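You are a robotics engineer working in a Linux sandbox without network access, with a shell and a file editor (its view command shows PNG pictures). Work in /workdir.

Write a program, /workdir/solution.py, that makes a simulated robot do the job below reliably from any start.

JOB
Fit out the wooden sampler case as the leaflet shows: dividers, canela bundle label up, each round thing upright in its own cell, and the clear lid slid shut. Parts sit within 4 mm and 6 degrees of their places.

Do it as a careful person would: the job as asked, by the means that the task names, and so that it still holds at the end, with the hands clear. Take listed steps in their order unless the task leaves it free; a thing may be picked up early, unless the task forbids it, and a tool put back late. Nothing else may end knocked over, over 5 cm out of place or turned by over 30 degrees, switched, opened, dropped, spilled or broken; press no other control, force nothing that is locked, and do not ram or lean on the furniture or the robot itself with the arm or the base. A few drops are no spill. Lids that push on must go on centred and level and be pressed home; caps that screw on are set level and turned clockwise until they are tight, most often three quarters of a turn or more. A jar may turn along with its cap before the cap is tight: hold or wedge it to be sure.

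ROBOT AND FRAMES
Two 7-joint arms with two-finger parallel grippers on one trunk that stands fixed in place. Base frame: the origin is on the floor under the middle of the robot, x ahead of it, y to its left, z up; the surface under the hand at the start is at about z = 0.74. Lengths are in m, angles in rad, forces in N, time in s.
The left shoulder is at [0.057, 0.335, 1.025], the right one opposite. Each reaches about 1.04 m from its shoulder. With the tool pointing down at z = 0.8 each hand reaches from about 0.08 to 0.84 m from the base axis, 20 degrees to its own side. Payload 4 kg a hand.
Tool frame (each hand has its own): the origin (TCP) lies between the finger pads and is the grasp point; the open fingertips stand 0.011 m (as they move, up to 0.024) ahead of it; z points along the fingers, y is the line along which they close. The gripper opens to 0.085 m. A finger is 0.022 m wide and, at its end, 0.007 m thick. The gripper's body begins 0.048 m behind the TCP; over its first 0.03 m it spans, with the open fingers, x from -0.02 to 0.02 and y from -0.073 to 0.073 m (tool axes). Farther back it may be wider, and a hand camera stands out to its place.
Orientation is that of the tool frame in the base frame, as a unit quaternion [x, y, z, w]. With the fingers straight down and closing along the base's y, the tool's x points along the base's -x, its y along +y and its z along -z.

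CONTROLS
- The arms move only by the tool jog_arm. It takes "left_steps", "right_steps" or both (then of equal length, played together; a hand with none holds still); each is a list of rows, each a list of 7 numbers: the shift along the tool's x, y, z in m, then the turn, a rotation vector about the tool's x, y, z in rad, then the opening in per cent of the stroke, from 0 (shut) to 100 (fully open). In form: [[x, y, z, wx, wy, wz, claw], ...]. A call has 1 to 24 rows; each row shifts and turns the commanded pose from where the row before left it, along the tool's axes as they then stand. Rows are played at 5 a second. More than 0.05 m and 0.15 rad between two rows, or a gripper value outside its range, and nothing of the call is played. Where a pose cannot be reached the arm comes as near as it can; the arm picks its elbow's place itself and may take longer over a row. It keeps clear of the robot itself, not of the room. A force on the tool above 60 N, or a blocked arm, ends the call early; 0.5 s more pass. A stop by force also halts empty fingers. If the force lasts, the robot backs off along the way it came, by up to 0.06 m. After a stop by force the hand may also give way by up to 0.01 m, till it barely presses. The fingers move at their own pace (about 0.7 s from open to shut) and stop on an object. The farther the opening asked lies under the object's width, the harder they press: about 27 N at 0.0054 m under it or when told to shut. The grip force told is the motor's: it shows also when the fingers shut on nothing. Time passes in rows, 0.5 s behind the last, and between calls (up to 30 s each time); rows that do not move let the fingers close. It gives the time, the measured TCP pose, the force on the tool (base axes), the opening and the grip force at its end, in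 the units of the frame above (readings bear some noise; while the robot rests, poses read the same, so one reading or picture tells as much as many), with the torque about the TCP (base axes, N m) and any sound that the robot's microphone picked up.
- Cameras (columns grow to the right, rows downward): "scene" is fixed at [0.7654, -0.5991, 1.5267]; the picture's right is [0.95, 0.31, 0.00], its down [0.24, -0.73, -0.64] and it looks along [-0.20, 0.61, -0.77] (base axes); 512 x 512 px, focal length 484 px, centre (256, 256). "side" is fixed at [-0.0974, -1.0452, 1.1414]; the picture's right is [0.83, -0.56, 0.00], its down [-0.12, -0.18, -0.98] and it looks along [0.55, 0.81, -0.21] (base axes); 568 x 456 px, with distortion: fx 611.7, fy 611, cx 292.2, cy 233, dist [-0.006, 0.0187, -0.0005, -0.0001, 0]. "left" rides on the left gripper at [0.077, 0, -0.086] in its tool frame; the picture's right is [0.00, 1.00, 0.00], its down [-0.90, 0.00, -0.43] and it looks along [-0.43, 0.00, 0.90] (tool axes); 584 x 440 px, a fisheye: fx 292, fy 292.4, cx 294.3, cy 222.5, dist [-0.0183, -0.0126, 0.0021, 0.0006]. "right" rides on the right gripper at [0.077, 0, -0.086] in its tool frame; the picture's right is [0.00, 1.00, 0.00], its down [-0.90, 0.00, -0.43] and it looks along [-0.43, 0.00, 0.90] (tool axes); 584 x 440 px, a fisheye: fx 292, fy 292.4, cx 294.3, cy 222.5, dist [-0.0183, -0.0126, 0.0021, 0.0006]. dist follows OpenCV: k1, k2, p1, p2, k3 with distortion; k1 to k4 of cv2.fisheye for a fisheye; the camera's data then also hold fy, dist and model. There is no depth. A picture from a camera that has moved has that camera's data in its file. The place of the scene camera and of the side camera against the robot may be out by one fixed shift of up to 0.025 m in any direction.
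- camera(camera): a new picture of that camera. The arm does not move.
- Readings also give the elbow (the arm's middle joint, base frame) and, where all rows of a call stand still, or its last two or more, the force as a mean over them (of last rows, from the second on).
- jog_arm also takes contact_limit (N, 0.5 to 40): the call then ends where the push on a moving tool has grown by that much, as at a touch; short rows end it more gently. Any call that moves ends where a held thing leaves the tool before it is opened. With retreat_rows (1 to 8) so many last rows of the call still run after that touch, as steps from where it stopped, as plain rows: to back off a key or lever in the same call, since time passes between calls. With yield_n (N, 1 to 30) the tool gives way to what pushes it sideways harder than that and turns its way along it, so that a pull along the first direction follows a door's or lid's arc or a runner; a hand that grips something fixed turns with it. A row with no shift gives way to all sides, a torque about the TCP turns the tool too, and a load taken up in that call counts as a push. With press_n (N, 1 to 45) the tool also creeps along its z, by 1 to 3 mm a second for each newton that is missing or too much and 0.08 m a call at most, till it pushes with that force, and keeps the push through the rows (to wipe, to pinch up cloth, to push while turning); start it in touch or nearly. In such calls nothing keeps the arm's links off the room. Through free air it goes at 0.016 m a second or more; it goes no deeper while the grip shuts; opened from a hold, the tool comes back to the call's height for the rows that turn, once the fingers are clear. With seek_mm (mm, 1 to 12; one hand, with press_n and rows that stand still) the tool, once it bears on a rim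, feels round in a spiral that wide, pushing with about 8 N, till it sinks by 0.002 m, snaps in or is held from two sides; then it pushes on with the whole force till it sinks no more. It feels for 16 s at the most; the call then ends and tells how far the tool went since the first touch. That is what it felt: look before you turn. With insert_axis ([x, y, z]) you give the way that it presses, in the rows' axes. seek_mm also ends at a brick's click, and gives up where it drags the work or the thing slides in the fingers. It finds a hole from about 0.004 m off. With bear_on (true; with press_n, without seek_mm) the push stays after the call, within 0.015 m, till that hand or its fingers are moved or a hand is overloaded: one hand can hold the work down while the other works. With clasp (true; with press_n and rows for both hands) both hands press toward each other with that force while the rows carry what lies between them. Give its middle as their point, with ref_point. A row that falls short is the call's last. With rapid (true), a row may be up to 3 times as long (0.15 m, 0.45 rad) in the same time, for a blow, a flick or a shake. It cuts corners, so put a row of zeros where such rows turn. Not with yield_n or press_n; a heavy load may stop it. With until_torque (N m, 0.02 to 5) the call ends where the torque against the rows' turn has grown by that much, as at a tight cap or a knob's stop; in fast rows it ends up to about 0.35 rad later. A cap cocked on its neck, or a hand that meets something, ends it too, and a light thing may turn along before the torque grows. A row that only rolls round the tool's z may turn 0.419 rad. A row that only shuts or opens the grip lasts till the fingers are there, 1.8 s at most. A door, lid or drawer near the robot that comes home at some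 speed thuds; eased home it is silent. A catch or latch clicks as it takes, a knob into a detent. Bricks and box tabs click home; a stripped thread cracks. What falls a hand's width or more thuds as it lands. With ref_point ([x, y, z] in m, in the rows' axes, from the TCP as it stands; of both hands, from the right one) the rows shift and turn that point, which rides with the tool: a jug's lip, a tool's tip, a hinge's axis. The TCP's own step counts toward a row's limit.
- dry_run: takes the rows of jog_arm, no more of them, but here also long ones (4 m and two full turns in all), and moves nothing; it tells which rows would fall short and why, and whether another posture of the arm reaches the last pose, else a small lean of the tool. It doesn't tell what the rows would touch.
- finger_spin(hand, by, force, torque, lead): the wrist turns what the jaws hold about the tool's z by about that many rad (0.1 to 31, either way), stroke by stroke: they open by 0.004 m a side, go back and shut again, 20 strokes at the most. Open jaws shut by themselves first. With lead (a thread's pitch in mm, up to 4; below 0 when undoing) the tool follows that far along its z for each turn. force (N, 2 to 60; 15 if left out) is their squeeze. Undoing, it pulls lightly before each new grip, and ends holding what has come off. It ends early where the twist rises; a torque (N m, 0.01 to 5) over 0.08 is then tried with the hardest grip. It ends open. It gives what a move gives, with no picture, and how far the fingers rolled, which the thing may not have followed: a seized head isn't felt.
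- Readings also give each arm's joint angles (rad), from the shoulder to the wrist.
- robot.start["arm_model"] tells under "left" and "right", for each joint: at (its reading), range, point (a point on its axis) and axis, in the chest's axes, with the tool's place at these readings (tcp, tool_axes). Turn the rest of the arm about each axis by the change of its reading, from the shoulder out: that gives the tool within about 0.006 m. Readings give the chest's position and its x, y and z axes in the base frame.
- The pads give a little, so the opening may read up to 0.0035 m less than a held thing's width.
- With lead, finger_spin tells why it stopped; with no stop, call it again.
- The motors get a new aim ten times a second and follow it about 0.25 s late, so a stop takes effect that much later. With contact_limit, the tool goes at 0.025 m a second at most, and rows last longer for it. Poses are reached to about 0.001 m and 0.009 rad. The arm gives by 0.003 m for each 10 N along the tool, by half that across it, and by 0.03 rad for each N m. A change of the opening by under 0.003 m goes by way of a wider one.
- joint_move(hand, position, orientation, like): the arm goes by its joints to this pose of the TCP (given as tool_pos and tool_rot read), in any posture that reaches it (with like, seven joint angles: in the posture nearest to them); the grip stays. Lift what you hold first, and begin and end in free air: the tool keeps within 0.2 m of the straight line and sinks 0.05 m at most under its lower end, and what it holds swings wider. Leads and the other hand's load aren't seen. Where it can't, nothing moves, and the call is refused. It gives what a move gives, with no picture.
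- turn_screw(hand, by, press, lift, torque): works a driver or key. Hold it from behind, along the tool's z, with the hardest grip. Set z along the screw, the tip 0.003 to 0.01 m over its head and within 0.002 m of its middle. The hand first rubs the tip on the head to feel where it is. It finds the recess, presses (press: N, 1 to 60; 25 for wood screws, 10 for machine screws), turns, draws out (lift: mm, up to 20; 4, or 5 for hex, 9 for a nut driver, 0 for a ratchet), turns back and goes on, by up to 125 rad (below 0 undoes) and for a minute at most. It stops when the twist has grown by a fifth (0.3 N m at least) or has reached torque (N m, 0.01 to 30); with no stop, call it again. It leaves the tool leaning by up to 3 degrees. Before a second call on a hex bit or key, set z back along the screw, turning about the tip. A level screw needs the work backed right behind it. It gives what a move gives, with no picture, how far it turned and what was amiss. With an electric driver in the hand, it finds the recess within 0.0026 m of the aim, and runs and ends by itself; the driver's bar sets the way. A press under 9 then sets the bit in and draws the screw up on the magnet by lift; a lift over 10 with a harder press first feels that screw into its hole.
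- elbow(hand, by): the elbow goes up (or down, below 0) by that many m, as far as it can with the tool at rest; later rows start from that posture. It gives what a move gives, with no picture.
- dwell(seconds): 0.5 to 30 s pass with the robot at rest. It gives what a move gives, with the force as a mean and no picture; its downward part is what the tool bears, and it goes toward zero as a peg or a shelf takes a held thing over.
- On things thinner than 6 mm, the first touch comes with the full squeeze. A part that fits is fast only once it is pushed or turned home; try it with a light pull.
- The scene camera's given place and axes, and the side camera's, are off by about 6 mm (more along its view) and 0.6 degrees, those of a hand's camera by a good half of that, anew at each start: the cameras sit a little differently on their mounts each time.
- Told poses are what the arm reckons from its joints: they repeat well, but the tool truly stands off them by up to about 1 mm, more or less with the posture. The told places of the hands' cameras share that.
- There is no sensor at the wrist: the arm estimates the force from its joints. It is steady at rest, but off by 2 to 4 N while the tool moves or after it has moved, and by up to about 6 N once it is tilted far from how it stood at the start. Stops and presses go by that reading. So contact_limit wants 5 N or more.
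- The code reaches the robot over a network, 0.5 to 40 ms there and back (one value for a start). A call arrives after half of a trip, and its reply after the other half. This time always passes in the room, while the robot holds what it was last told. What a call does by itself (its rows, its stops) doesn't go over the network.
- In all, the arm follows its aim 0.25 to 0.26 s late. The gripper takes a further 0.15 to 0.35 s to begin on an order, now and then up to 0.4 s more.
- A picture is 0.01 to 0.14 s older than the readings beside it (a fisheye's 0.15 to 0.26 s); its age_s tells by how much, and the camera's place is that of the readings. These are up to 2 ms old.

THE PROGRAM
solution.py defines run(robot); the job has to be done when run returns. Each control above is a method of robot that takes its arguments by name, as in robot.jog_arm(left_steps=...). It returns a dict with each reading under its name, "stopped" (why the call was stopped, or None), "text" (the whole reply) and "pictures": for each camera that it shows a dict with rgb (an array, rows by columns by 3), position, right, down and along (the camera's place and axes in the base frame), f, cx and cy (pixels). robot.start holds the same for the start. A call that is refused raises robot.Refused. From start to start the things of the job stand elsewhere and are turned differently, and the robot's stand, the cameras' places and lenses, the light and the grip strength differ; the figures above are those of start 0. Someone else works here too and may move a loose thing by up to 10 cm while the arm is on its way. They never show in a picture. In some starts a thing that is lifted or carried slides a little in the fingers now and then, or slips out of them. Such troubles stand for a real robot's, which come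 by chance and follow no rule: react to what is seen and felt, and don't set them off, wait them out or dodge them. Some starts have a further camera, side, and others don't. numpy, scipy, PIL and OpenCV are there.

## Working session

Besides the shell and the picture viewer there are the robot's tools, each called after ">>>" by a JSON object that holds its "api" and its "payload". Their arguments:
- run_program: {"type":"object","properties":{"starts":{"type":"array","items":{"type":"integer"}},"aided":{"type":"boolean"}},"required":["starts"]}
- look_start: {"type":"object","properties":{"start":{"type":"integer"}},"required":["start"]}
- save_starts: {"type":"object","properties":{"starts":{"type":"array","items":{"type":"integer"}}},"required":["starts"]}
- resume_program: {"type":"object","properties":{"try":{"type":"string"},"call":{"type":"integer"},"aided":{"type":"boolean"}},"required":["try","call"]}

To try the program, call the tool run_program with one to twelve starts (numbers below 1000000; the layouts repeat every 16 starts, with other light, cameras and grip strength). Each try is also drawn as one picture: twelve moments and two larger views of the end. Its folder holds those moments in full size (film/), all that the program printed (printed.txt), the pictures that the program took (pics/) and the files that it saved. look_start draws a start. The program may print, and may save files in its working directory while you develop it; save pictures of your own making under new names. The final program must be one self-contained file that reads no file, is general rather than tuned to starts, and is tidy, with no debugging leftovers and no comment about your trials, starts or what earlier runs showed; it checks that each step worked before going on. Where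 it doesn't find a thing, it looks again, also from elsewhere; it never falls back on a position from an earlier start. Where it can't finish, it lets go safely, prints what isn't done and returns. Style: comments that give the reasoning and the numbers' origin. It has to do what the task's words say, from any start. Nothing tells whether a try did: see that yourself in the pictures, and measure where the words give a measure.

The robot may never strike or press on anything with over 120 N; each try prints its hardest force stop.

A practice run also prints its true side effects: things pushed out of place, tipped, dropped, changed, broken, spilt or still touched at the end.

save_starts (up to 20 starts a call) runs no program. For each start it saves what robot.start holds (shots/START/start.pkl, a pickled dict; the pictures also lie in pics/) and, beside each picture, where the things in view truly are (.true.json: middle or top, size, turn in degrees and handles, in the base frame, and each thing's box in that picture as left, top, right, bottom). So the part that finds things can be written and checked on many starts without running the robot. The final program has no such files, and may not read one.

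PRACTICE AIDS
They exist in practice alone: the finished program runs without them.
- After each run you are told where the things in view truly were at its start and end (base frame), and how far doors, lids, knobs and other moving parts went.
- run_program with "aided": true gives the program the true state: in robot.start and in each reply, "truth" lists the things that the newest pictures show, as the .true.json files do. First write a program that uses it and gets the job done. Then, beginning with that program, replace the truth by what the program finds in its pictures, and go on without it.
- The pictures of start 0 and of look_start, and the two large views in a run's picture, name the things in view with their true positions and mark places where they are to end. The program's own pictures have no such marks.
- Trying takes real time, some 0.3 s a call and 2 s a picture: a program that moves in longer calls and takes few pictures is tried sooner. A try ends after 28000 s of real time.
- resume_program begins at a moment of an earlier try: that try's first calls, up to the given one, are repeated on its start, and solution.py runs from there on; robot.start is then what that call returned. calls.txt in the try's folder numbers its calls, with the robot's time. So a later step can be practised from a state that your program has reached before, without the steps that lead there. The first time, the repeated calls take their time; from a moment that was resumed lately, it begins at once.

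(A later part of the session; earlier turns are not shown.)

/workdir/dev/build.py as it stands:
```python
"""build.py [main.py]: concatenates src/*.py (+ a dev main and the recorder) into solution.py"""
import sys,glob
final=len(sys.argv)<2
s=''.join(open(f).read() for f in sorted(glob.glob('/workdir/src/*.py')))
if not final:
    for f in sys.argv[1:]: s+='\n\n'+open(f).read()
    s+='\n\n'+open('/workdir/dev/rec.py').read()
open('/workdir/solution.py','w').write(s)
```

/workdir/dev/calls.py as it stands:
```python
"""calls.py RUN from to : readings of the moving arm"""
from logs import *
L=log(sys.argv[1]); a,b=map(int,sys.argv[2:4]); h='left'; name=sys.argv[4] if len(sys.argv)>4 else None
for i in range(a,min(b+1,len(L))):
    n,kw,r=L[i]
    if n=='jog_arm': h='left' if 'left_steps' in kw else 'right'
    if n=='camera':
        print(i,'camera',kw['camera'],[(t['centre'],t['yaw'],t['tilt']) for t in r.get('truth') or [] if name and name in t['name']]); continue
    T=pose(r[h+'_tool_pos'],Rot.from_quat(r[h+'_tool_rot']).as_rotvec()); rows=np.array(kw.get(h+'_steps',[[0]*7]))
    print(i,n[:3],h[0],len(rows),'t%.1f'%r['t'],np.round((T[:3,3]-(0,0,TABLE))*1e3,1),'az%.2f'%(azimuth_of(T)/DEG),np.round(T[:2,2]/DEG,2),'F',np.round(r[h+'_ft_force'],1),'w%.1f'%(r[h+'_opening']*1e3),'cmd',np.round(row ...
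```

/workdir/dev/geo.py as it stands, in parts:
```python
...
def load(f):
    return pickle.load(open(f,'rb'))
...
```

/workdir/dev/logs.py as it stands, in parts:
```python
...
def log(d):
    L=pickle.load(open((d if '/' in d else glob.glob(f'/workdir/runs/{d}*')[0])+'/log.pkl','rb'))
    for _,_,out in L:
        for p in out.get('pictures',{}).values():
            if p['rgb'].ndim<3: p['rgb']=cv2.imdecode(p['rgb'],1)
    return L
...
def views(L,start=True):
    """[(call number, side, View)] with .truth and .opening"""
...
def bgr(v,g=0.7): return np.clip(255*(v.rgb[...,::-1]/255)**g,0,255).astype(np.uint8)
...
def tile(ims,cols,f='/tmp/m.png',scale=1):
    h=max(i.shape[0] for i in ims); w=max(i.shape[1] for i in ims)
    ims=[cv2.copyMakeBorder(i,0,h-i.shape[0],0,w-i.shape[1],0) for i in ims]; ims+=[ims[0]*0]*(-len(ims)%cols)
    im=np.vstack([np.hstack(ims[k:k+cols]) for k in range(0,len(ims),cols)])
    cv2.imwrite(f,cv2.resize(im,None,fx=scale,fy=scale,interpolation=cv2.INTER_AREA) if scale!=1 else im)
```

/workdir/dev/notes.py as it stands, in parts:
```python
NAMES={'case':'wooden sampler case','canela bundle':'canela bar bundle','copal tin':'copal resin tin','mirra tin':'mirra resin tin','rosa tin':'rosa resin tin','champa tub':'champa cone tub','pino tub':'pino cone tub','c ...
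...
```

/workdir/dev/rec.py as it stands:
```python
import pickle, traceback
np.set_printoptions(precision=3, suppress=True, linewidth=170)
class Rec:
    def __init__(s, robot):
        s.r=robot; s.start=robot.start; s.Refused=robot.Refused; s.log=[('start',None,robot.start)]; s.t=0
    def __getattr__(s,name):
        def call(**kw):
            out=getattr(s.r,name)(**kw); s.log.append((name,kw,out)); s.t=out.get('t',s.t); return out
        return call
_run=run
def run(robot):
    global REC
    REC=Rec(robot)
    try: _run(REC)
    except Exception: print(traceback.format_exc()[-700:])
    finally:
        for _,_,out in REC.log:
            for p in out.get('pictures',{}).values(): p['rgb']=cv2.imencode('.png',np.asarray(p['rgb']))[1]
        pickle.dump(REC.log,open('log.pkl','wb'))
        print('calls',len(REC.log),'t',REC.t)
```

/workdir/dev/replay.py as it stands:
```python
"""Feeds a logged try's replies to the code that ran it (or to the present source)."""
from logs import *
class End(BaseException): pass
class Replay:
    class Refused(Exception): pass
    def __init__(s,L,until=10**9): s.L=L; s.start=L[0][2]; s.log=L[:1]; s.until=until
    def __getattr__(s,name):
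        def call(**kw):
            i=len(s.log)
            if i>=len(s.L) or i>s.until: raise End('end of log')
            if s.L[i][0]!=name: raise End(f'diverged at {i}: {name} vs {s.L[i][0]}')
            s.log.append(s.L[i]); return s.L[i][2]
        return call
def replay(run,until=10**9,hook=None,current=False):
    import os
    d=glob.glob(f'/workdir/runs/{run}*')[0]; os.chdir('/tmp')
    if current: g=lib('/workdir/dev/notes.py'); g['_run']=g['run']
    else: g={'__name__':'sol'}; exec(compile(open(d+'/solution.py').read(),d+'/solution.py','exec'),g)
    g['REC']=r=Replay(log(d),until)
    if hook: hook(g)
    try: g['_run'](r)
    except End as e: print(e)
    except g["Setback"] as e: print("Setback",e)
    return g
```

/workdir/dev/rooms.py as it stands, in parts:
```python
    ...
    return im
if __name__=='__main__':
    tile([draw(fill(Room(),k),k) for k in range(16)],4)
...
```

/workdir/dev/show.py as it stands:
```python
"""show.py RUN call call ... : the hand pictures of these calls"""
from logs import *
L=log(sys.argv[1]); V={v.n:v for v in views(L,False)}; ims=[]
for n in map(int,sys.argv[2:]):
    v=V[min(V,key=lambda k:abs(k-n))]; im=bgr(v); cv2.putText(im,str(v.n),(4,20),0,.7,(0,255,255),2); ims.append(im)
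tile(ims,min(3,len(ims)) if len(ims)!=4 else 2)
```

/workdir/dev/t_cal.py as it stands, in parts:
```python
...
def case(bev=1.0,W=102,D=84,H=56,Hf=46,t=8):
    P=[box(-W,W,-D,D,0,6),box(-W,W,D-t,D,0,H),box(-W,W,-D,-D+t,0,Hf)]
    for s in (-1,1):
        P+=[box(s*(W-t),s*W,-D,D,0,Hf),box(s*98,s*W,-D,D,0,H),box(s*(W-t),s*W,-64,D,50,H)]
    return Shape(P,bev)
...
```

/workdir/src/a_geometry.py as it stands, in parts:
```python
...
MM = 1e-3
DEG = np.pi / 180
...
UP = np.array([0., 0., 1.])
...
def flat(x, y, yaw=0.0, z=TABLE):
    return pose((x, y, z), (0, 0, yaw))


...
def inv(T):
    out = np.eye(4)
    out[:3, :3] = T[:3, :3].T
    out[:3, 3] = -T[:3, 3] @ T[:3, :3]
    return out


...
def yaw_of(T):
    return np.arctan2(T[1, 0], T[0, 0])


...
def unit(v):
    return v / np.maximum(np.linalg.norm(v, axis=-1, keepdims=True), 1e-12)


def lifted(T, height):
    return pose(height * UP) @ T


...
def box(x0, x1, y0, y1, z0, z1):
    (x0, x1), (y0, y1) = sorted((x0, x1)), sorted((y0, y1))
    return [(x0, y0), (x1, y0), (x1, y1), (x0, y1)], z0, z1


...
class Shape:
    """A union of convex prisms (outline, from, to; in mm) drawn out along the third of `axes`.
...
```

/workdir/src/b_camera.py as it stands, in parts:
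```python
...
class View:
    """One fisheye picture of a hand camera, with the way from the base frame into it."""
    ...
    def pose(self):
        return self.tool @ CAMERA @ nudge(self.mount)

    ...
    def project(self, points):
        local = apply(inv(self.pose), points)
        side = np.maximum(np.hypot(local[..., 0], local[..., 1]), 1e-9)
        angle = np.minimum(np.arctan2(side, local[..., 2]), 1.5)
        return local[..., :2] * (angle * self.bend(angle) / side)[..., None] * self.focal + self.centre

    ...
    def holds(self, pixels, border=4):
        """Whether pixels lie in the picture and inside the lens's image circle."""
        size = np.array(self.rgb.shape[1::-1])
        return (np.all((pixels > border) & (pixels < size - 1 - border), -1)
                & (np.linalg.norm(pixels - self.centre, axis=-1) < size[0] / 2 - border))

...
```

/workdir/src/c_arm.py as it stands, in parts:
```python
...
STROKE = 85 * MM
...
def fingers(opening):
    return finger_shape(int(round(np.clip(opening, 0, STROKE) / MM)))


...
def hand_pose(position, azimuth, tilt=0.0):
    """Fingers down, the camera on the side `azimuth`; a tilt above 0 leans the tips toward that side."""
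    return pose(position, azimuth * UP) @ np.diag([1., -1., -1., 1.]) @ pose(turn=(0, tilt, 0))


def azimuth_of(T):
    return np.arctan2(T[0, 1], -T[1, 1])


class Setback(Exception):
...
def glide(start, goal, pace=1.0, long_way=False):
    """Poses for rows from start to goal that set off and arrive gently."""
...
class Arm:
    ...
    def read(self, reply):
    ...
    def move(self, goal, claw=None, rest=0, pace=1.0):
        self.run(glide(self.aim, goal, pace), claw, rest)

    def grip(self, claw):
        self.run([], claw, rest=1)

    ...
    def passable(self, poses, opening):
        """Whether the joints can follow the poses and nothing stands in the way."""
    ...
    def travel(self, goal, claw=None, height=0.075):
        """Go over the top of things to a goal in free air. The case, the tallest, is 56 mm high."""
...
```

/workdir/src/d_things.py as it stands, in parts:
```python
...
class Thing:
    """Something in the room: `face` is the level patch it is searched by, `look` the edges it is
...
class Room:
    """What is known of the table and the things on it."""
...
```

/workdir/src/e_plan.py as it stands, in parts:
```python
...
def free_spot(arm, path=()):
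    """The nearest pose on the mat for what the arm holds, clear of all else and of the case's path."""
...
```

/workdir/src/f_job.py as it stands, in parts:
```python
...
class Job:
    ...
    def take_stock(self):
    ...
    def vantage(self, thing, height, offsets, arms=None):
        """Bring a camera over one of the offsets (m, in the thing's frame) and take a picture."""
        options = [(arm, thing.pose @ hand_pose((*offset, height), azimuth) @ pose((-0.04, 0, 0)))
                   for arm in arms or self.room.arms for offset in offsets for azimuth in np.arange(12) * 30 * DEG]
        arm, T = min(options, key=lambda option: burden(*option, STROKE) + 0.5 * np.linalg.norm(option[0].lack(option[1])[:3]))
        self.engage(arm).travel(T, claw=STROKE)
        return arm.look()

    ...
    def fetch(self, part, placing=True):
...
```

View /workdir/runs/016_start54/film.png

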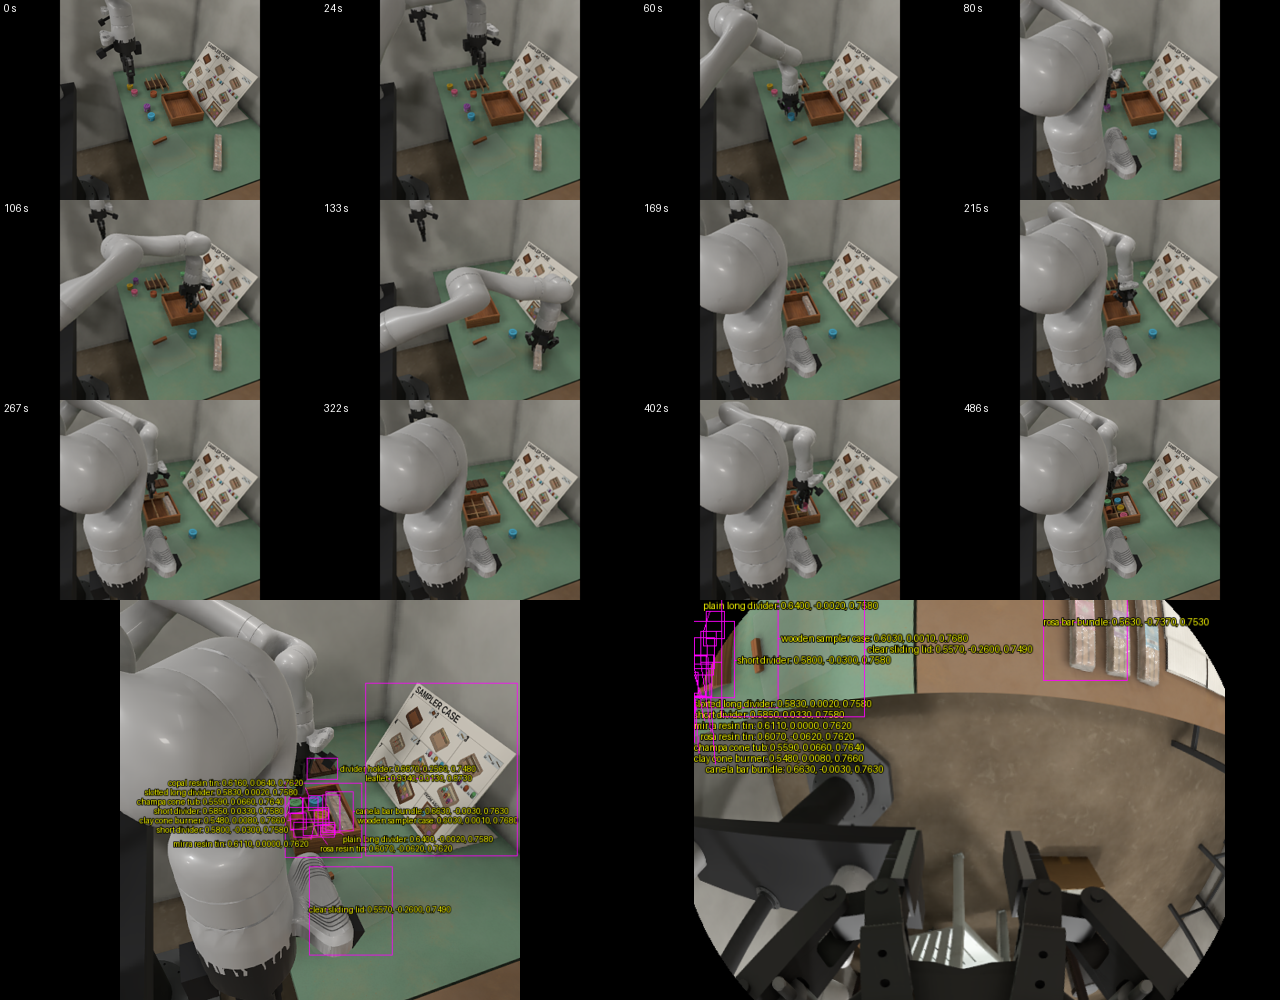

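```bash
cd /workdir/dev && cat > a.py <<'E'
from logs import *
L=log('016_start54'); V=views(L,False)
ims=[]
for name in ['copal','mirra','rosa resin','champa cone','burner','pino cone','canela']:
    c=[]
    for v in V:
        for t in v.truth or []:
            if name in t['name'] and v.opening>0.044:
                p=np.array(t['centre']); px=v.project(p)
                if v.holds(px,50): c.append((np.linalg.norm(p-v.eye),v,px))
    c.sort(key=lambda x:x[0])
    for d,v,px in (c[0],c[2]):
        r=int(.034/d*292); x,y=np.int32(px); im=cv2.copyMakeBorder(bgr(v),99,99,99,99,0)[y+99-r:y+99+r,x+99-r:x+99+r]
        ims.append(cv2.resize(im,(180,180),interpolation=cv2.INTER_CUBIC))
tile(ims[::2]+ims[1::2],7)
E
python3 a.py; python3 - <<'E'
import pickle
s=pickle.load(open('/workdir/shots/3/start.pkl','rb'))
print(s['arm_model']['left']['range'])
E
```

```text
[[-3.05433, 3.05433], [-2.19911, 2.19911], [-3.05433, 3.05433], [0.03491, 2.53073], [-3.05433, 3.05433], [-2.04204, 2.04204], [-3.05433, 3.05433]]
```

View /tmp/m.png

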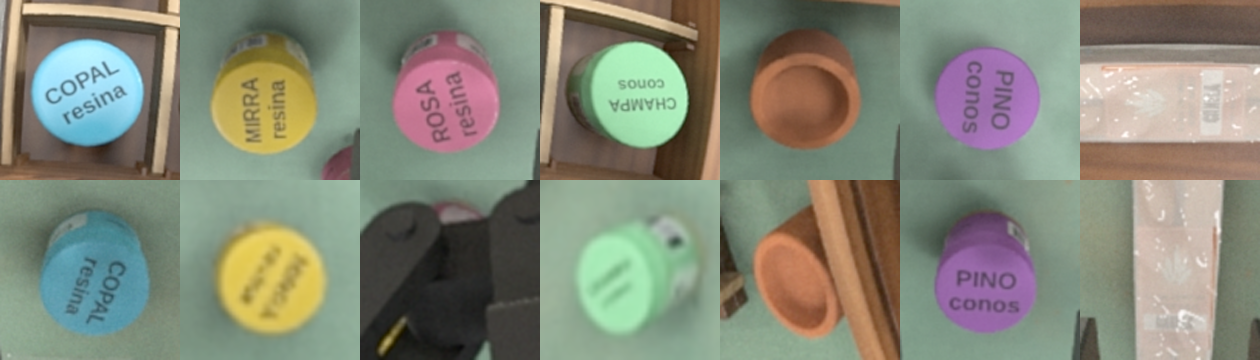

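```bash
cd /workdir && python3 - <<'E'
import re
p='src/c_arm.py'; s=open(p).read()
old='''def azimuth_of(T):
    return np.arctan2(T[0, 1], -T[1, 1])
'''
new='''def azimuth_of(T):
    """The camera's side once the tool is swung straight down by the shortest way."""
    return np.arctan2(T[1, 0] + T[0, 1], T[0, 0] - T[1, 1])
'''
assert old in s; s=s.replace(old,new); open(p,'w').write(s)
E
cd dev && python3 - <<'E'
from logs import *
for az,t,l in [(0.3,0,0),(2,0.5,0),(-2.5,0,1.5),(1,0.7,0.7),(1,-1.2,0.9)]:
    T=hand_pose((0,0,0),az,t)@pose(turn=(l,0,0))
    z=T[:3,2]; sw=unit(np.cross(-UP,z))*np.arccos(-z[2]); x=(pose(turn=-sw)@T)[:3,0]
    print(azimuth_of(T),np.arctan2(x[1],x[0]))
E
cat > m_drop.py <<'E'
def run(robot):
    job=Job(robot); job.take_stock(); room=job.room; case=room.case
    rng=np.random.default_rng(int(abs(case.pose[0,3])*1e5))
    parts=[room.bundle,*room.dividers,*room.pots]
    inside=list(rng.permutation(len(parts))[:3])
    for k,part in enumerate(parts):
        try:
            way=job.fetch(part,placing=False); arm=way.arm
            if k in inside: spot=case.pose@flat(*rng.uniform(-.06,.06,2),z=0); spot=flat(*spot[:2,3],yaw_of(part.pose)+rng.uniform(-.6,.6))
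            else: spot=free_spot(arm)
            T=lifted(spot,0.075)@inv(arm.grasp)
            arm.travel(T)
            a=0 if k in inside else rng.uniform(.6,1.1)
            if a: 
                for sg in (1,-1):
                    U=lifted(T,0.0)@pose(turn=(sg*a,0,0))
                    if arm.passable(glide(T,U),arm.opening): arm.move(U,rest=1); break
            arm.grip(part.hold.width+0.02); arm.load=None; part.pose=None
            arm.run([],rest=4)
            arm.move(lifted(T,0.02))
            here=Thing('x',None); here.pose=flat(*spot[:2,3])
            print(part.name,len(REC.log),k in inside,round(a,2))
            for off,h in (((0,0),.2),((0.07,0),.14),((-.05,.06),.14),((-.05,-.06),.14)):
                job.vantage(here,h,[off],[arm])
            t=[t for t in REC.log[-1][2]['truth'] if t['name']==NAMES.get(part.name,part.name)]
            if t:
                t=min(t,key=lambda t:np.linalg.norm(t['centre'][:2]-spot[:2,3])); print('  ',np.round(t['centre'][:2]-spot[:2,3],3),t['centre'][2],t['tilt'])
                part.pose=flat(*t['centre'][:2],t['yaw']*DEG)
        except Setback as e: print(part.name,e); arm.load=None
E
cd .. && python3 dev/build.py dev/notes.py dev/m_drop.py
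```

```text
0.3 0.3
2.0 2.0
-2.5 -2.5
1.2649310578928783 1.264931057892878
0.3616469416208137 0.36164694162081357
```

>>> {"api": "run_program", "payload": {"starts": [33,36,39], "aided": true}}

```text
start 33: the program ran to its end; ended at 386 s after 255 calls; force stops 1, the hardest at 60 N; side effects: sampler cross2 on the floor; picture: runs/017_start33/film.png
truly, at the start (base frame, m): wooden sampler case middle [0.519, 0.108, 0.768], turned -64.0 degrees; plain long divider middle [0.666, 0.402, 0.76], turned -87.0 degrees; slotted long divider middle [0.63, 0.4, 0.76], turned -87.0 degrees; short divider middle [0.594, 0.399, 0.76], turned -87.0 degrees; short divider middle [0.558, 0.397, 0.76], turned -87.0 degrees; copal resin tin middle [0.579, 0.293, 0.756], turned -24.0 degrees; mirra resin tin middle [0.523, 0.536, 0.756], turned -109.0 degrees; rosa resin tin middle [0.448, 0.518, 0.756], turned 62.0 degrees; champa cone tub middle [0.712, 0.18, 0.758], turned 152.0 degrees; clay cone burner middle [0.469, 0.353, 0.755], turned -76.0 degrees; pino cone tub middle [0.451, 0.452, 0.758], turned 173.0 degrees; canela bar bundle middle [0.68, -0.171, 0.757], turned -68.0 degrees; clear sliding lid middle [0.492, -0.161, 0.749], turned -92.0 degrees; divider holder middle [0.612, 0.399, 0.748], turned -87.0 degrees
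truly, at the end (base frame, m): wooden sampler case middle [0.519, 0.108, 0.768], turned -63.0 degrees; plain long divider middle [0.714, 0.413, 0.742], turned -87.0 degrees; slotted long divider middle [0.692, 0.239, 0.744], turned -100.0 degrees; short divider middle [0.673, 0.263, 0.746], turned -96.0 degrees; short divider middle [-0.046, 0.237, 0.002], turned 50.0 degrees; copal resin tin middle [0.559, 0.134, 0.762], turned -63.0 degrees; mirra resin tin middle [0.521, 0.503, 0.756], turned -111.0 degrees; rosa resin tin middle [0.445, 0.542, 0.756], turned 61.0 degrees; champa cone tub middle [0.535, 0.177, 0.764], turned -148.0 degrees; clay cone burner middle [0.473, 0.301, 0.755], turned 77.0 degrees; pino cone tub middle [0.581, 0.094, 0.764], turned 147.0 degrees; canela bar bundle middle [0.738, -0.269, 0.757], turned 109.0 degrees; clear sliding lid middle [0.492, -0.161, 0.749], turned -92.0 degrees; rosa bar bundle middle [0.513, -0.637, 0.753], turned -90.0 degrees; pino bar bundle middle [0.513, -0.703, 0.753], turned -90.0 degrees; leaflet middle [0.872, 0.113, 0.873], turned -90.0 degrees
case [[0.83, 0.99], [0.7, 0.99]]
misfit 0.033570044188678726
canela bundle 42 False 0.86
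   [ 0.041 -0.082] 0.757 180
plain long divider 63 False 1.08
   [-0.008 -0.   ] 0.742 90
slotted long divider 84 False 0.71
   [0.045 0.001] 0.744 90
left short divider 105 False 0.91
   [ 0.026 -0.   ] 0.746 72
right short divider 126 False 0.68
   [ 0.276 -0.125] 0.746 72
copal tin 146 True 0
   [-0.009  0.014] 0.762 0
mirra tin 167 False 0.68
   [-0.001 -0.01 ] 0.756 0
rosa tin 187 False 0.84
rosa tin the left arm stopped: stopped in row 14 (left hand): the force on the tool passed its limit at 60 N (the readings are from after the stop); the commanded pose is now the measured one
champa tub 206 True 0
   [-0.002  0.015] 0.764 90
clay burner 227 False 1.08
   [ 0.001 -0.062] 0.755 180
pino tub 248 True 0
   [ 0. -0.] 0.764 0
calls 256 t 385.9

start 36: the program ran to its end; ended at 362 s after 248 calls; force stops 0; side effects: none; picture: runs/017_start36/film.png
truly, at the start (base frame, m): wooden sampler case middle [0.444, 0.056, 0.768], turned 179.0 degrees; plain long divider middle [0.66, 0.353, 0.76], turned -75.0 degrees; slotted long divider middle [0.625, 0.344, 0.76], turned -75.0 degrees; short divider middle [0.591, 0.334, 0.76], turned -75.0 degrees; short divider middle [0.556, 0.325, 0.76], turned -75.0 degrees; copal resin tin middle [0.428, 0.254, 0.756], turned 50.0 degrees; mirra resin tin middle [0.527, 0.188, 0.756], turned 89.0 degrees; rosa resin tin middle [0.64, 0.148, 0.756], turned -106.0 degrees; champa cone tub middle [0.664, 0.072, 0.758], turned -123.0 degrees; clay cone burner middle [0.495, 0.446, 0.755], turned 1.0 degrees; pino cone tub middle [0.391, 0.426, 0.758], turned -161.0 degrees; canela bar bundle middle [0.62, -0.131, 0.757], turned -12.0 degrees; clear sliding lid middle [0.442, -0.185, 0.749],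 turned 81.0 degrees; divider holder middle [0.608, 0.339, 0.748], turned -75.0 degrees; leaflet middle [0.817, 0.128, 0.873], turned -92.0 degrees
truly, at the end (base frame, m): wooden sampler case middle [0.444, 0.056, 0.768], turned 179.0 degrees; plain long divider middle [0.392, 0.029, 0.781], turned -96.0 degrees; slotted long divider middle [0.45, 0.415, 0.752], turned -75.0 degrees; short divider middle [0.678, 0.472, 0.742], turned -114.0 degrees; short divider middle [0.445, 0.042, 0.748], turned -82.0 degrees; copal resin tin middle [0.424, 0.258, 0.756], turned 47.0 degrees; mirra resin tin middle [0.382, 0.109, 0.769], turned 65.0 degrees; rosa resin tin middle [0.654, 0.148, 0.756], turned -118.0 degrees; champa cone tub middle [0.689, 0.104, 0.758], turned -45.0 degrees; clay cone burner middle [0.496, 0.45, 0.755], turned 1.0 degrees; pino cone tub middle [0.389, 0.441, 0.766], turned -156.0 degrees; canela bar bundle middle [0.625, -0.141, 0.757], turned -12.0 degrees; clear sliding lid middle [0.442, -0.185, 0.749], turned 81.0 degrees; divider holder middle [0.608, 0.339, 0.748], turned -75.0 degrees; rosa bar bundle middle [0.463, -0.687, 0.753], turned -90.0 degrees; pino bar bundle middle [0.463, -0.753, 0.753], turned -90.0 degrees
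case [[0.87, 1.0], [0.68, 0.99]]
misfit 0.047059042152126515
canela bundle the right arm stopped: stopped in row 2 (right hand): the held thing left the tool; the commanded pose is now the measured one
plain long divider 52 True 0
   [0.    0.015] 0.78 89
slotted long divider 72 False 1.07
   [ 0.001 -0.   ] 0.752 0
left short divider 93 False 0.88
   [0.079 0.007] 0.742 90
right short divider 113 True 0
   [-0.006  0.012] 0.748 90
copal tin 134 False 0.62
   [-0.    -0.007] 0.756 0
mirra tin 155 True 0
   [-0.006  0.069] 0.769 26
rosa tin 176 False 0.83
   [0.005 0.008] 0.756 0
champa tub 198 False 1.04
   [0.04  0.039] 0.758 90
clay burner 220 False 0.78
   [-0.003  0.01 ] 0.755 0
pino tub 241 False 0.81
   [-0.01   0.026] 0.766 44
calls 249 t 362.2

start 39: the program ran to its end; ended at 392 s after 275 calls; force stops 0; side effects: none; picture: runs/017_start39/film.png
truly, at the start (base frame, m): wooden sampler case middle [0.545, 0.013, 0.768], turned -90.0 degrees; plain long divider middle [0.552, 0.307, 0.76], turned -84.0 degrees; slotted long divider middle [0.516, 0.303, 0.76], turned -84.0 degrees; short divider middle [0.48, 0.299, 0.76], turned -84.0 degrees; short divider middle [0.445, 0.295, 0.76], turned -84.0 degrees; copal resin tin middle [0.362, -0.132, 0.756], turned -39.0 degrees; mirra resin tin middle [0.602, 0.194, 0.756], turned 81.0 degrees; rosa resin tin middle [0.4, 0.059, 0.756], turned 62.0 degrees; champa cone tub middle [0.527, 0.162, 0.758], turned 95.0 degrees; clay cone burner middle [0.395, 0.128, 0.755], turned -72.0 degrees; pino cone tub middle [0.327, 0.186, 0.758], turned 129.0 degrees; canela bar bundle middle [0.512, -0.146, 0.757], turned -86.0 degrees; clear sliding lid middle [0.517, -0.338, 0.749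], turned 178.0 degrees; divider holder middle [0.498, 0.301, 0.748], turned -84.0 degrees; leaflet middle [0.784, 0.013, 0.873], turned -90.0 degrees
truly, at the end (base frame, m): wooden sampler case middle [0.545, 0.016, 0.768], turned -91.0 degrees; plain long divider middle [0.492, -0.005, 0.785], turned -89.0 degrees; slotted long divider middle [0.623, 0.341, 0.742], turned -84.0 degrees; short divider middle [0.582, -0.009, 0.748], turned -96.0 degrees; short divider middle [0.392, 0.261, 0.742], turned -83.0 degrees; copal resin tin middle [0.374, -0.058, 0.756], turned -29.0 degrees; mirra resin tin middle [0.536, -0.009, 0.765], turned -97.0 degrees; rosa resin tin middle [0.394, 0.033, 0.756], turned 60.0 degrees; champa cone tub middle [0.513, 0.186, 0.758], turned 99.0 degrees; clay cone burner middle [0.373, 0.116, 0.76], turned -44.0 degrees; pino cone tub middle [0.35, 0.225, 0.758], turned 145.0 degrees; canela bar bundle middle [0.489, -0.125, 0.754], turned 91.0 degrees; clear sliding lid middle [0.517, -0.338, 0.749], turned 178.0 degrees; divider holder middle [0.498, 0.301, 0.748], turned -84.0 degrees; rosa bar bundle middle [0.413, -0.737, 0.753], turned -90.0 degrees; pino bar bundle middle [0.413, -0.803, 0.753], turned -90.0 degrees
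case [[0.85, 1.0], [0.77, 0.89]]
misfit 0.051239390378981925
canela bundle 42 False 1.05
   [-0.012  0.036] 0.754 90
plain long divider 65 True 0
   [0.001 0.013] 0.785 18
slotted long divider 86 False 0.72
   [0.022 0.002] 0.742 90
left short divider 107 True 0
   [-0.011 -0.027] 0.748 90
right short divider 128 False 0.68
   [-0.009 -0.003] 0.742 90
copal tin 152 False 0.75
   [-0.002  0.003] 0.756 0
mirra tin 173 True 0
   [-0.028  0.033] 0.765 90
rosa tin 197 False 0.75
   [-0.007 -0.006] 0.756 0
champa tub 220 False 1.0
   [-0.013 -0.003] 0.758 0
clay burner 244 False 0.68
   [-0.028 -0.023] 0.76 90
pino tub 268 False 0.78
   [0.024 0.036] 0.758 90
calls 276 t 391.5
```

```bash
cd /workdir/dev && python3 calls.py 017_start33 122 136 short | cut -c1-230; python3 calls.py 017_start33 184 196 rosa | cut -c1-260; python3 - <<'E'
from logs import *
L=log('017_start33')
for i in range(186,196):
    r=L[i][2]
    if 'left_elbow' in r: print(i,r['left_elbow'],r['left_joint angles'])
E
python3 show.py 017_start33 128 130 189 191
```

```text
122 jog l 9 t202.7 [398.4 370.  110.7] az92.75 [-36.15  -1.78] F [-0.3 -1.4 -0.7] w4.0 cmd [ 0.2 -0.1  0.2]  
123 jog l 1 t203.9 [398.4 370.  110.7] az92.75 [-36.15  -1.78] F [-0.5 -0.9 -0.7] w24.0 cmd [0. 0. 0.]  
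124 jog l 4 t205.2 [398.4 370.  110.7] az92.75 [-36.15  -1.78] F [-0.8 -0.7 -1.1] w24.0 cmd [0. 0. 0.]  
125 jog l 8 t207.3 [398.5 369.8 131. ] az92.75 [ 0.24 -0.08] F [0.2 0.5 0.1] w24.0 cmd [  0.   -7.5 -18.1]  
126 jog l 16 t211.1 [358.  387.8 200.3] az0.34 [ 0.34 -0.11] F [ 0.9 -1.1 -0.1] w84.8 cmd [-11.  -38.5 -70. ]  
127 camera left [([0.673, 0.263, 0.746], -96.0, 72), ([-0.046, 0.237, 0.002], 50.0, 90)]
128 jog l 7 t213.1 [427.  388.1 139.6] az-0.23 [ 0.11 -0.11] F [-0.6 -0.3 -0.7] w84.8 cmd [69.6 -0.  60.2]  
129 camera left [([0.673, 0.263, 0.746], -96.0, 72), ([-0.046, 0.237, 0.002], 50.0, 90)]
130 jog l 8 t215.2 [312.7 427.2 140. ] az30.02 [-0.33 -0.09] F [ 1.7 -1.1 -0.4] w84.8 cmd [-102.6  -62.3   -0.2]  
131 camera left [([0.673, 0.263, 0.746], -96.0, 72), ([-0.046, 0.237, 0.002], 50.0, 90)]
132 jog l 8 t217.4 [306.4 328.5 140. ] az0.11 [-0.23 -0.  ] F [ 0.8 -0.8 -0.5] w84.8 cmd [-35.5  92.2   0. ]  
133 camera left [([0.673, 0.263, 0.746], -96.0, 72), ([-0.046, 0.237, 0.002], 50.0, 90)]
134 jog l 13 t220.7 [578.9 293.2  80.8] az15.17 [-0.02  0.11] F [ 0.9 -1.3 -0.1] w54.0 cmd [265.4  66.   58.9]  
135 camera left [([0.673, 0.263, 0.746], -96.0, 72), ([-0.046, 0.237, 0.002], 50.0, 90)]
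136 jog l 6 t222.5 [578.5 293.4  60.4] az15.17 [-0.02  0.11] F [ 1.2 -1.2  0.7] w54.0 cmd [-0.   0.  20.9]  
184 jog l 1 t287.6 [445.2 541.8 119.9] az-44.52 [ 0.27 -0.24] F [-0.6 -2.8 -0.3] w58.8 cmd [0. 0. 0.]  
185 jog l 4 t288.9 [445.2 541.8 119.9] az-44.52 [ 0.27 -0.24] F [-0.4 -2.5 -0.4] w58.8 cmd [0. 0. 0.]  
186 jog l 2 t289.8 [445.3 540.9 139.8] az-44.41 [ 0.32 -0.13] F [ 0.2 -1.5 -1.2] w58.8 cmd [  1.3   0.4 -20.1]  
187 jog l 24 t295.3 [446.1 501.4 199.8] az90.32 [ 0.16 -0.49] F [ 1.1 -0.8 -0.6] w85.2 cmd [ 28.   28.3 -59.9]  
188 jog l 2 t296.2 [446.1 501.5 199.7] az90.32 [ 0.16 -0.49] F [ 1.1 -0.7 -0.4] w85.2 cmd [0. 0. 0.]  
189 camera left [([0.445, 0.542, 0.756], 61.0, 0), ([0.513, -0.637, 0.753], -90.0, 0)]
190 jog l 7 t298.2 [516.6 500.8 140. ] az90.32 [ 0. -0.] F [-0.2 -1.3  0. ] w85.2 cmd [-1.  70.2 59.9]  
191 camera left [([0.445, 0.542, 0.756], 61.0, 0), ([0.513, -0.637, 0.753], -90.0, 0)]
192 jog l 16 t301.4 [392.9 545.2 145.6] az6.54 [1.32 2.94] F [ 1.2 -4.5  0.8] w78.8 cmd [ -28.3 -167.1    0. ] stopped in row 14 (left hand): the force on the tool passed its limit at 60 N (the readings are from after the stop); the commanded pose is now the m
193 jog l 17 t305.4 [720.2 185.2  98.6] az-13.55 [ 0.08 -2.2 ] F [-0.1 -0.7  0.8] w52.0 cmd [337.1 344.8  55.9]  
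194 camera left [([0.445, 0.542, 0.756], 61.0, 0), ([0.513, -0.637, 0.753], -90.0, 0)]
195 jog l 7 t307.4 [712.9 180.   64.6] az-15.17 [ 0.31 -0.27] F [0.5 0.7 0. ] w52.0 cmd [-6.1  6.9 34.5]  
196 jog l 3 t308.6 [712.8 180.   64.5] az-15.06 [-0.24 -0.08] F [-0.6 -0.3 -0.1] w52.0 cmd [0. 0. 0.]  
186 [0.2141, 0.4678, 1.3911] [-0.702, 0.518, -0.281, 1.778, 0.175, 0.866, 1.119]
187 [0.2089, 0.378, 1.4148] [-0.274, 0.379, 0.211, 1.756, -0.101, 1.018, -1.054]
188 [0.2098, 0.3778, 1.415] [-0.274, 0.379, 0.209, 1.756, -0.101, 1.018, -1.052]
190 [0.288, 0.39, 1.3739] [-0.234, 0.59, 0.197, 1.618, -0.134, 0.948, -1.098]
192 [0.1811, 0.4359, 1.4139] [-0.682, 0.394, -0.176, 1.957, 0.148, 0.756, 0.304]
193 [0.4289, 0.2899, 1.224] [0.124, 1.082, -0.23, 0.752, 0.171, 1.311, -0.038]
195 [0.431, 0.2789, 1.2171] [0.15, 1.1, -0.211, 0.826, 0.197, 1.225, -0.049]
```

View /tmp/m.png

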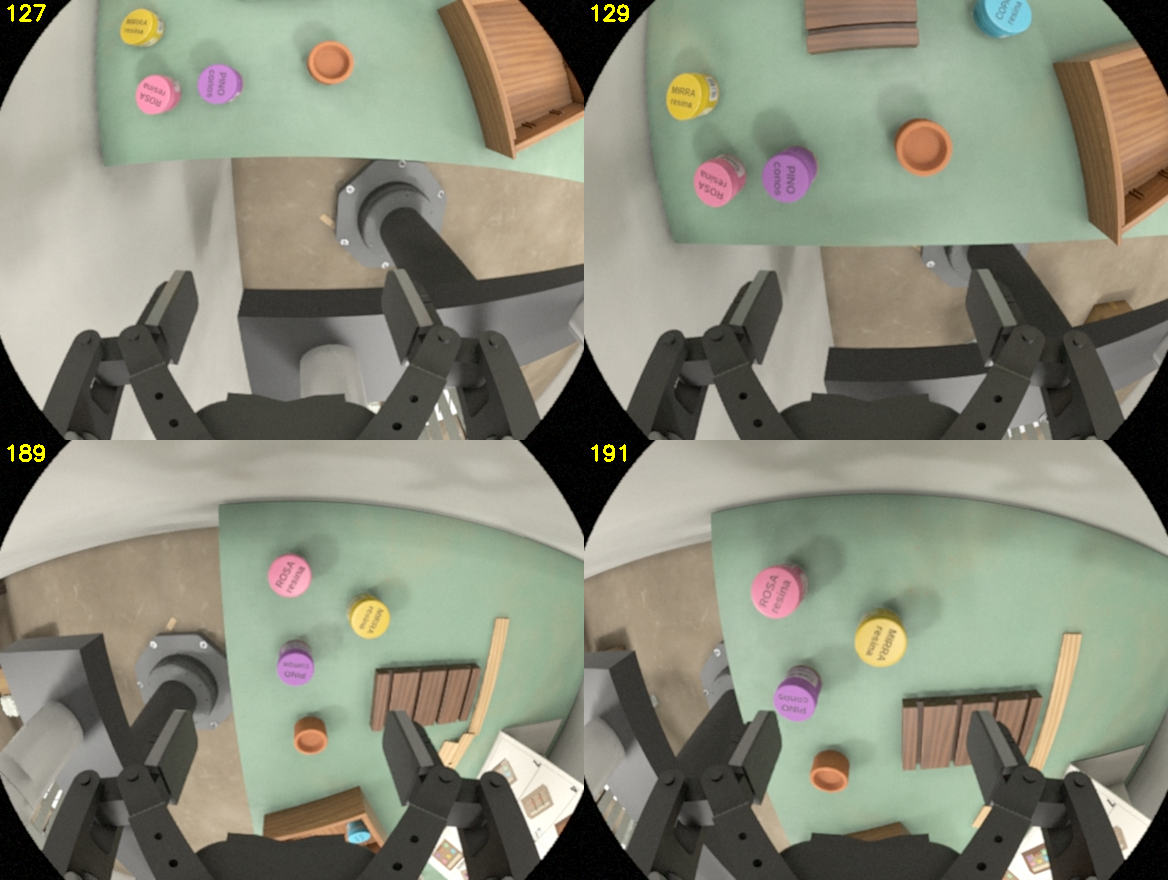

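```bash
cd /workdir/dev && cat > drops.py <<'E'
"""The dropped-part pictures of run 017 as test cases: (room, part, views, truth)."""
from replay import *
import copy,os
def harvest(run):
    out=[]
    def hook(g):
        J=g['Job']; van=J.vantage; fet=J.fetch
        def fetch(s,part,placing=True):
            out.append(dict(part=part.name,views=[])); return fet(s,part,placing)
        def vantage(s,thing,*a):
            v=van(s,thing,*a)
            if thing.name=='x':
                c=out[-1]; r=g['REC'].log[-1][2]; side=list(r['pictures'])[0]
                c['views'].append((r['pictures'][side],v.tool,v.mount.copy(),side)); c['hint']=thing.pose
                c['poses']=[None if t.pose is None else t.pose.copy() for t in s.room.things]; c['area']=s.room.area
                ts=[t for t in r['truth'] if t['name']==g['NAMES'].get(c['part'],c['part'])]
                if ts: c['truth']=min(ts,key=lambda t:np.linalg.norm(t['centre'][:2]-thing.pose[:2,3]))
                c['all']=r['truth']
            return v
        J.vantage=vantage; J.fetch=fetch
    replay(run,hook=hook)
    return [dict(c,run=run) for c in out if len(c['views'])==4]
if not os.path.exists('/workdir/dev/drops.pkl'):
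    pickle.dump([c for r in('017_start33','017_start36','017_start39') for c in harvest(r)],open('/workdir/dev/drops.pkl','wb'))
CASES=pickle.load(open('/workdir/dev/drops.pkl','rb'))
def setup(c):
    R=Room(); R.area=c['area']; far,left=R.area[[1,3]]/MM
    R.walls.shape=Shape([box(0,1500,left,1200,0,900),box(far,1500,-1200,1200,0,900)],step=500)
    for t,T in zip(R.things,c['poses']): t.pose=T
    return R,[t for t in R.parts if t.name==c['part']][0],[View(p,T,m,fingers(STROKE)) for p,T,m,_ in c['views']]
def crop(v,p,size,out=160,im=None):
    px=v.project(np.array(p)); r=int(size/np.linalg.norm(p-v.eye)*292); x,y=np.int32(np.clip(px,0,(583,439)))
    im=cv2.copyMakeBorder(bgr(v) if im is None else im,300,300,300,300,0)[y+300-r:y+300+r,x+300-r:x+300+r]
    return cv2.resize(im,(out,out),interpolation=cv2.INTER_AREA if 2*r>out else cv2.INTER_CUBIC)
if __name__=='__main__':
    ims=[]
    for k,c in enumerate(CASES):
        t=c['truth']; print(k,c['run'][-2:],c['part'],t['centre'],t['yaw'],t['tilt'])
        if t['tilt']>5 and t['centre'][2]>.7:
            R,part,V=setup(c)
            for v in V[1:3]:
                im=crop(v,t['centre'],part.shape.radius*1.15+.008); cv2.putText(im,str(k),(2,14),0,.5,(0,255,255),1); ims.append(im)
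    tile(ims,8)
E
time python3 drops.py
```

```text
case [[0.83, 0.99], [0.7, 0.99]]
misfit 0.033570044188678726
canela bundle 42 False 0.86
   [ 0.041 -0.082] 0.757 180
plain long divider 63 False 1.08
   [-0.008 -0.   ] 0.742 90
slotted long divider 84 False 0.71
   [0.045 0.001] 0.744 90
left short divider 105 False 0.91
   [ 0.026 -0.   ] 0.746 72
right short divider 126 False 0.68
   [ 0.276 -0.125] 0.746 72
copal tin 146 True 0
   [-0.009  0.014] 0.762 0
mirra tin 167 False 0.68
   [-0.001 -0.01 ] 0.756 0
rosa tin 187 False 0.84
rosa tin the left arm stopped: stopped in row 14 (left hand): the force on the tool passed its limit at 60 N (the readings are from after the stop); the commanded pose is now the measured one
champa tub 206 True 0
   [-0.002  0.015] 0.764 90
clay burner 227 False 1.08
   [ 0.001 -0.062] 0.755 180
pino tub 248 True 0
   [ 0. -0.] 0.764 0
case [[0.87, 1.0], [0.68, 0.99]]
misfit 0.047059042152126515
canela bundle the right arm stopped: stopped in row 2 (right hand): the held thing left the tool; the commanded pose is now the measured one
plain long divider 52 True 0
   [0.    0.015] 0.78 89
slotted long divider 72 False 1.07
   [ 0.001 -0.   ] 0.752 0
left short divider 93 False 0.88
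   [0.079 0.007] 0.742 90
right short divider 113 True 0
   [-0.006  0.012] 0.748 90
copal tin 134 False 0.62
   [-0.    -0.007] 0.756 0
mirra tin 155 True 0
   [-0.006  0.069] 0.769 26
rosa tin 176 False 0.83
   [0.005 0.008] 0.756 0
champa tub 198 False 1.04
   [0.04  0.039] 0.758 90
clay burner 220 False 0.78
   [-0.003  0.01 ] 0.755 0
pino tub 241 False 0.81
   [-0.01   0.026] 0.766 44
case [[0.85, 1.0], [0.77, 0.89]]
misfit 0.051239390378981925
canela bundle 42 False 1.05
   [-0.012  0.036] 0.754 90
plain long divider 65 True 0
   [0.001 0.013] 0.785 18
slotted long divider 86 False 0.72
   [0.022 0.002] 0.742 90
left short divider 107 True 0
   [-0.011 -0.027] 0.748 90
right short divider 128 False 0.68
   [-0.009 -0.003] 0.742 90
copal tin 152 False 0.75
   [-0.002  0.003] 0.756 0
mirra tin 173 True 0
   [-0.028  0.033] 0.765 90
rosa tin 197 False 0.75
   [-0.007 -0.006] 0.756 0
champa tub 220 False 1.0
   [-0.013 -0.003] 0.758 0
clay burner 244 False 0.68
   [-0.028 -0.023] 0.76 90
pino tub 268 False 0.78
   [0.024 0.036] 0.758 90
0 33 canela bundle [0.738, -0.269, 0.757] 109.0 180
1 33 plain long divider [0.714, 0.413, 0.742] -87.0 90
2 33 slotted long divider [0.692, 0.239, 0.744] -99.0 90
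3 33 left short divider [0.673, 0.263, 0.746] -96.0 72
4 33 right short divider [0.673, 0.263, 0.746] -96.0 72
5 33 copal tin [0.559, 0.134, 0.762] -63.0 0
6 33 mirra tin [0.521, 0.503, 0.756] -111.0 0
7 33 champa tub [0.535, 0.177, 0.764] -148.0 90
8 33 clay burner [0.473, 0.301, 0.755] 77.0 180
9 33 pino tub [0.581, 0.094, 0.764] 147.0 0
10 36 plain long divider [0.392, 0.029, 0.78] -95.0 89
11 36 slotted long divider [0.45, 0.415, 0.752] -75.0 0
12 36 left short divider [0.678, 0.472, 0.742] -114.0 90
13 36 right short divider [0.445, 0.042, 0.748] -82.0 90
14 36 copal tin [0.424, 0.258, 0.756] 47.0 0
15 36 mirra tin [0.382, 0.109, 0.769] 65.0 26
16 36 rosa tin [0.654, 0.148, 0.756] -118.0 0
17 36 champa tub [0.689, 0.104, 0.758] -45.0 90
18 36 clay burner [0.496, 0.45, 0.755] 1.0 0
19 36 pino tub [0.389, 0.441, 0.766] -156.0 44
20 39 canela bundle [0.489, -0.125, 0.754] 91.0 90
21 39 plain long divider [0.492, -0.005, 0.785] -89.0 18
22 39 slotted long divider [0.623, 0.341, 0.742] -84.0 90
23 39 left short divider [0.582, -0.009, 0.748] -96.0 90
24 39 right short divider [0.392, 0.261, 0.742] -83.0 90
25 39 copal tin [0.374, -0.058, 0.756] -29.0 0
26 39 mirra tin [0.536, -0.009, 0.765] -97.0 90
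27 39 rosa tin [0.394, 0.033, 0.756] 60.0 0
28 39 champa tub [0.513, 0.186, 0.758] 99.0 0
29 39 clay burner [0.373, 0.116, 0.76] -44.0 90
30 39 pino tub [0.35, 0.225, 0.758] 145.0 90
real	0m39.999s
user	0m42.038s
sys	0m1.524s
```

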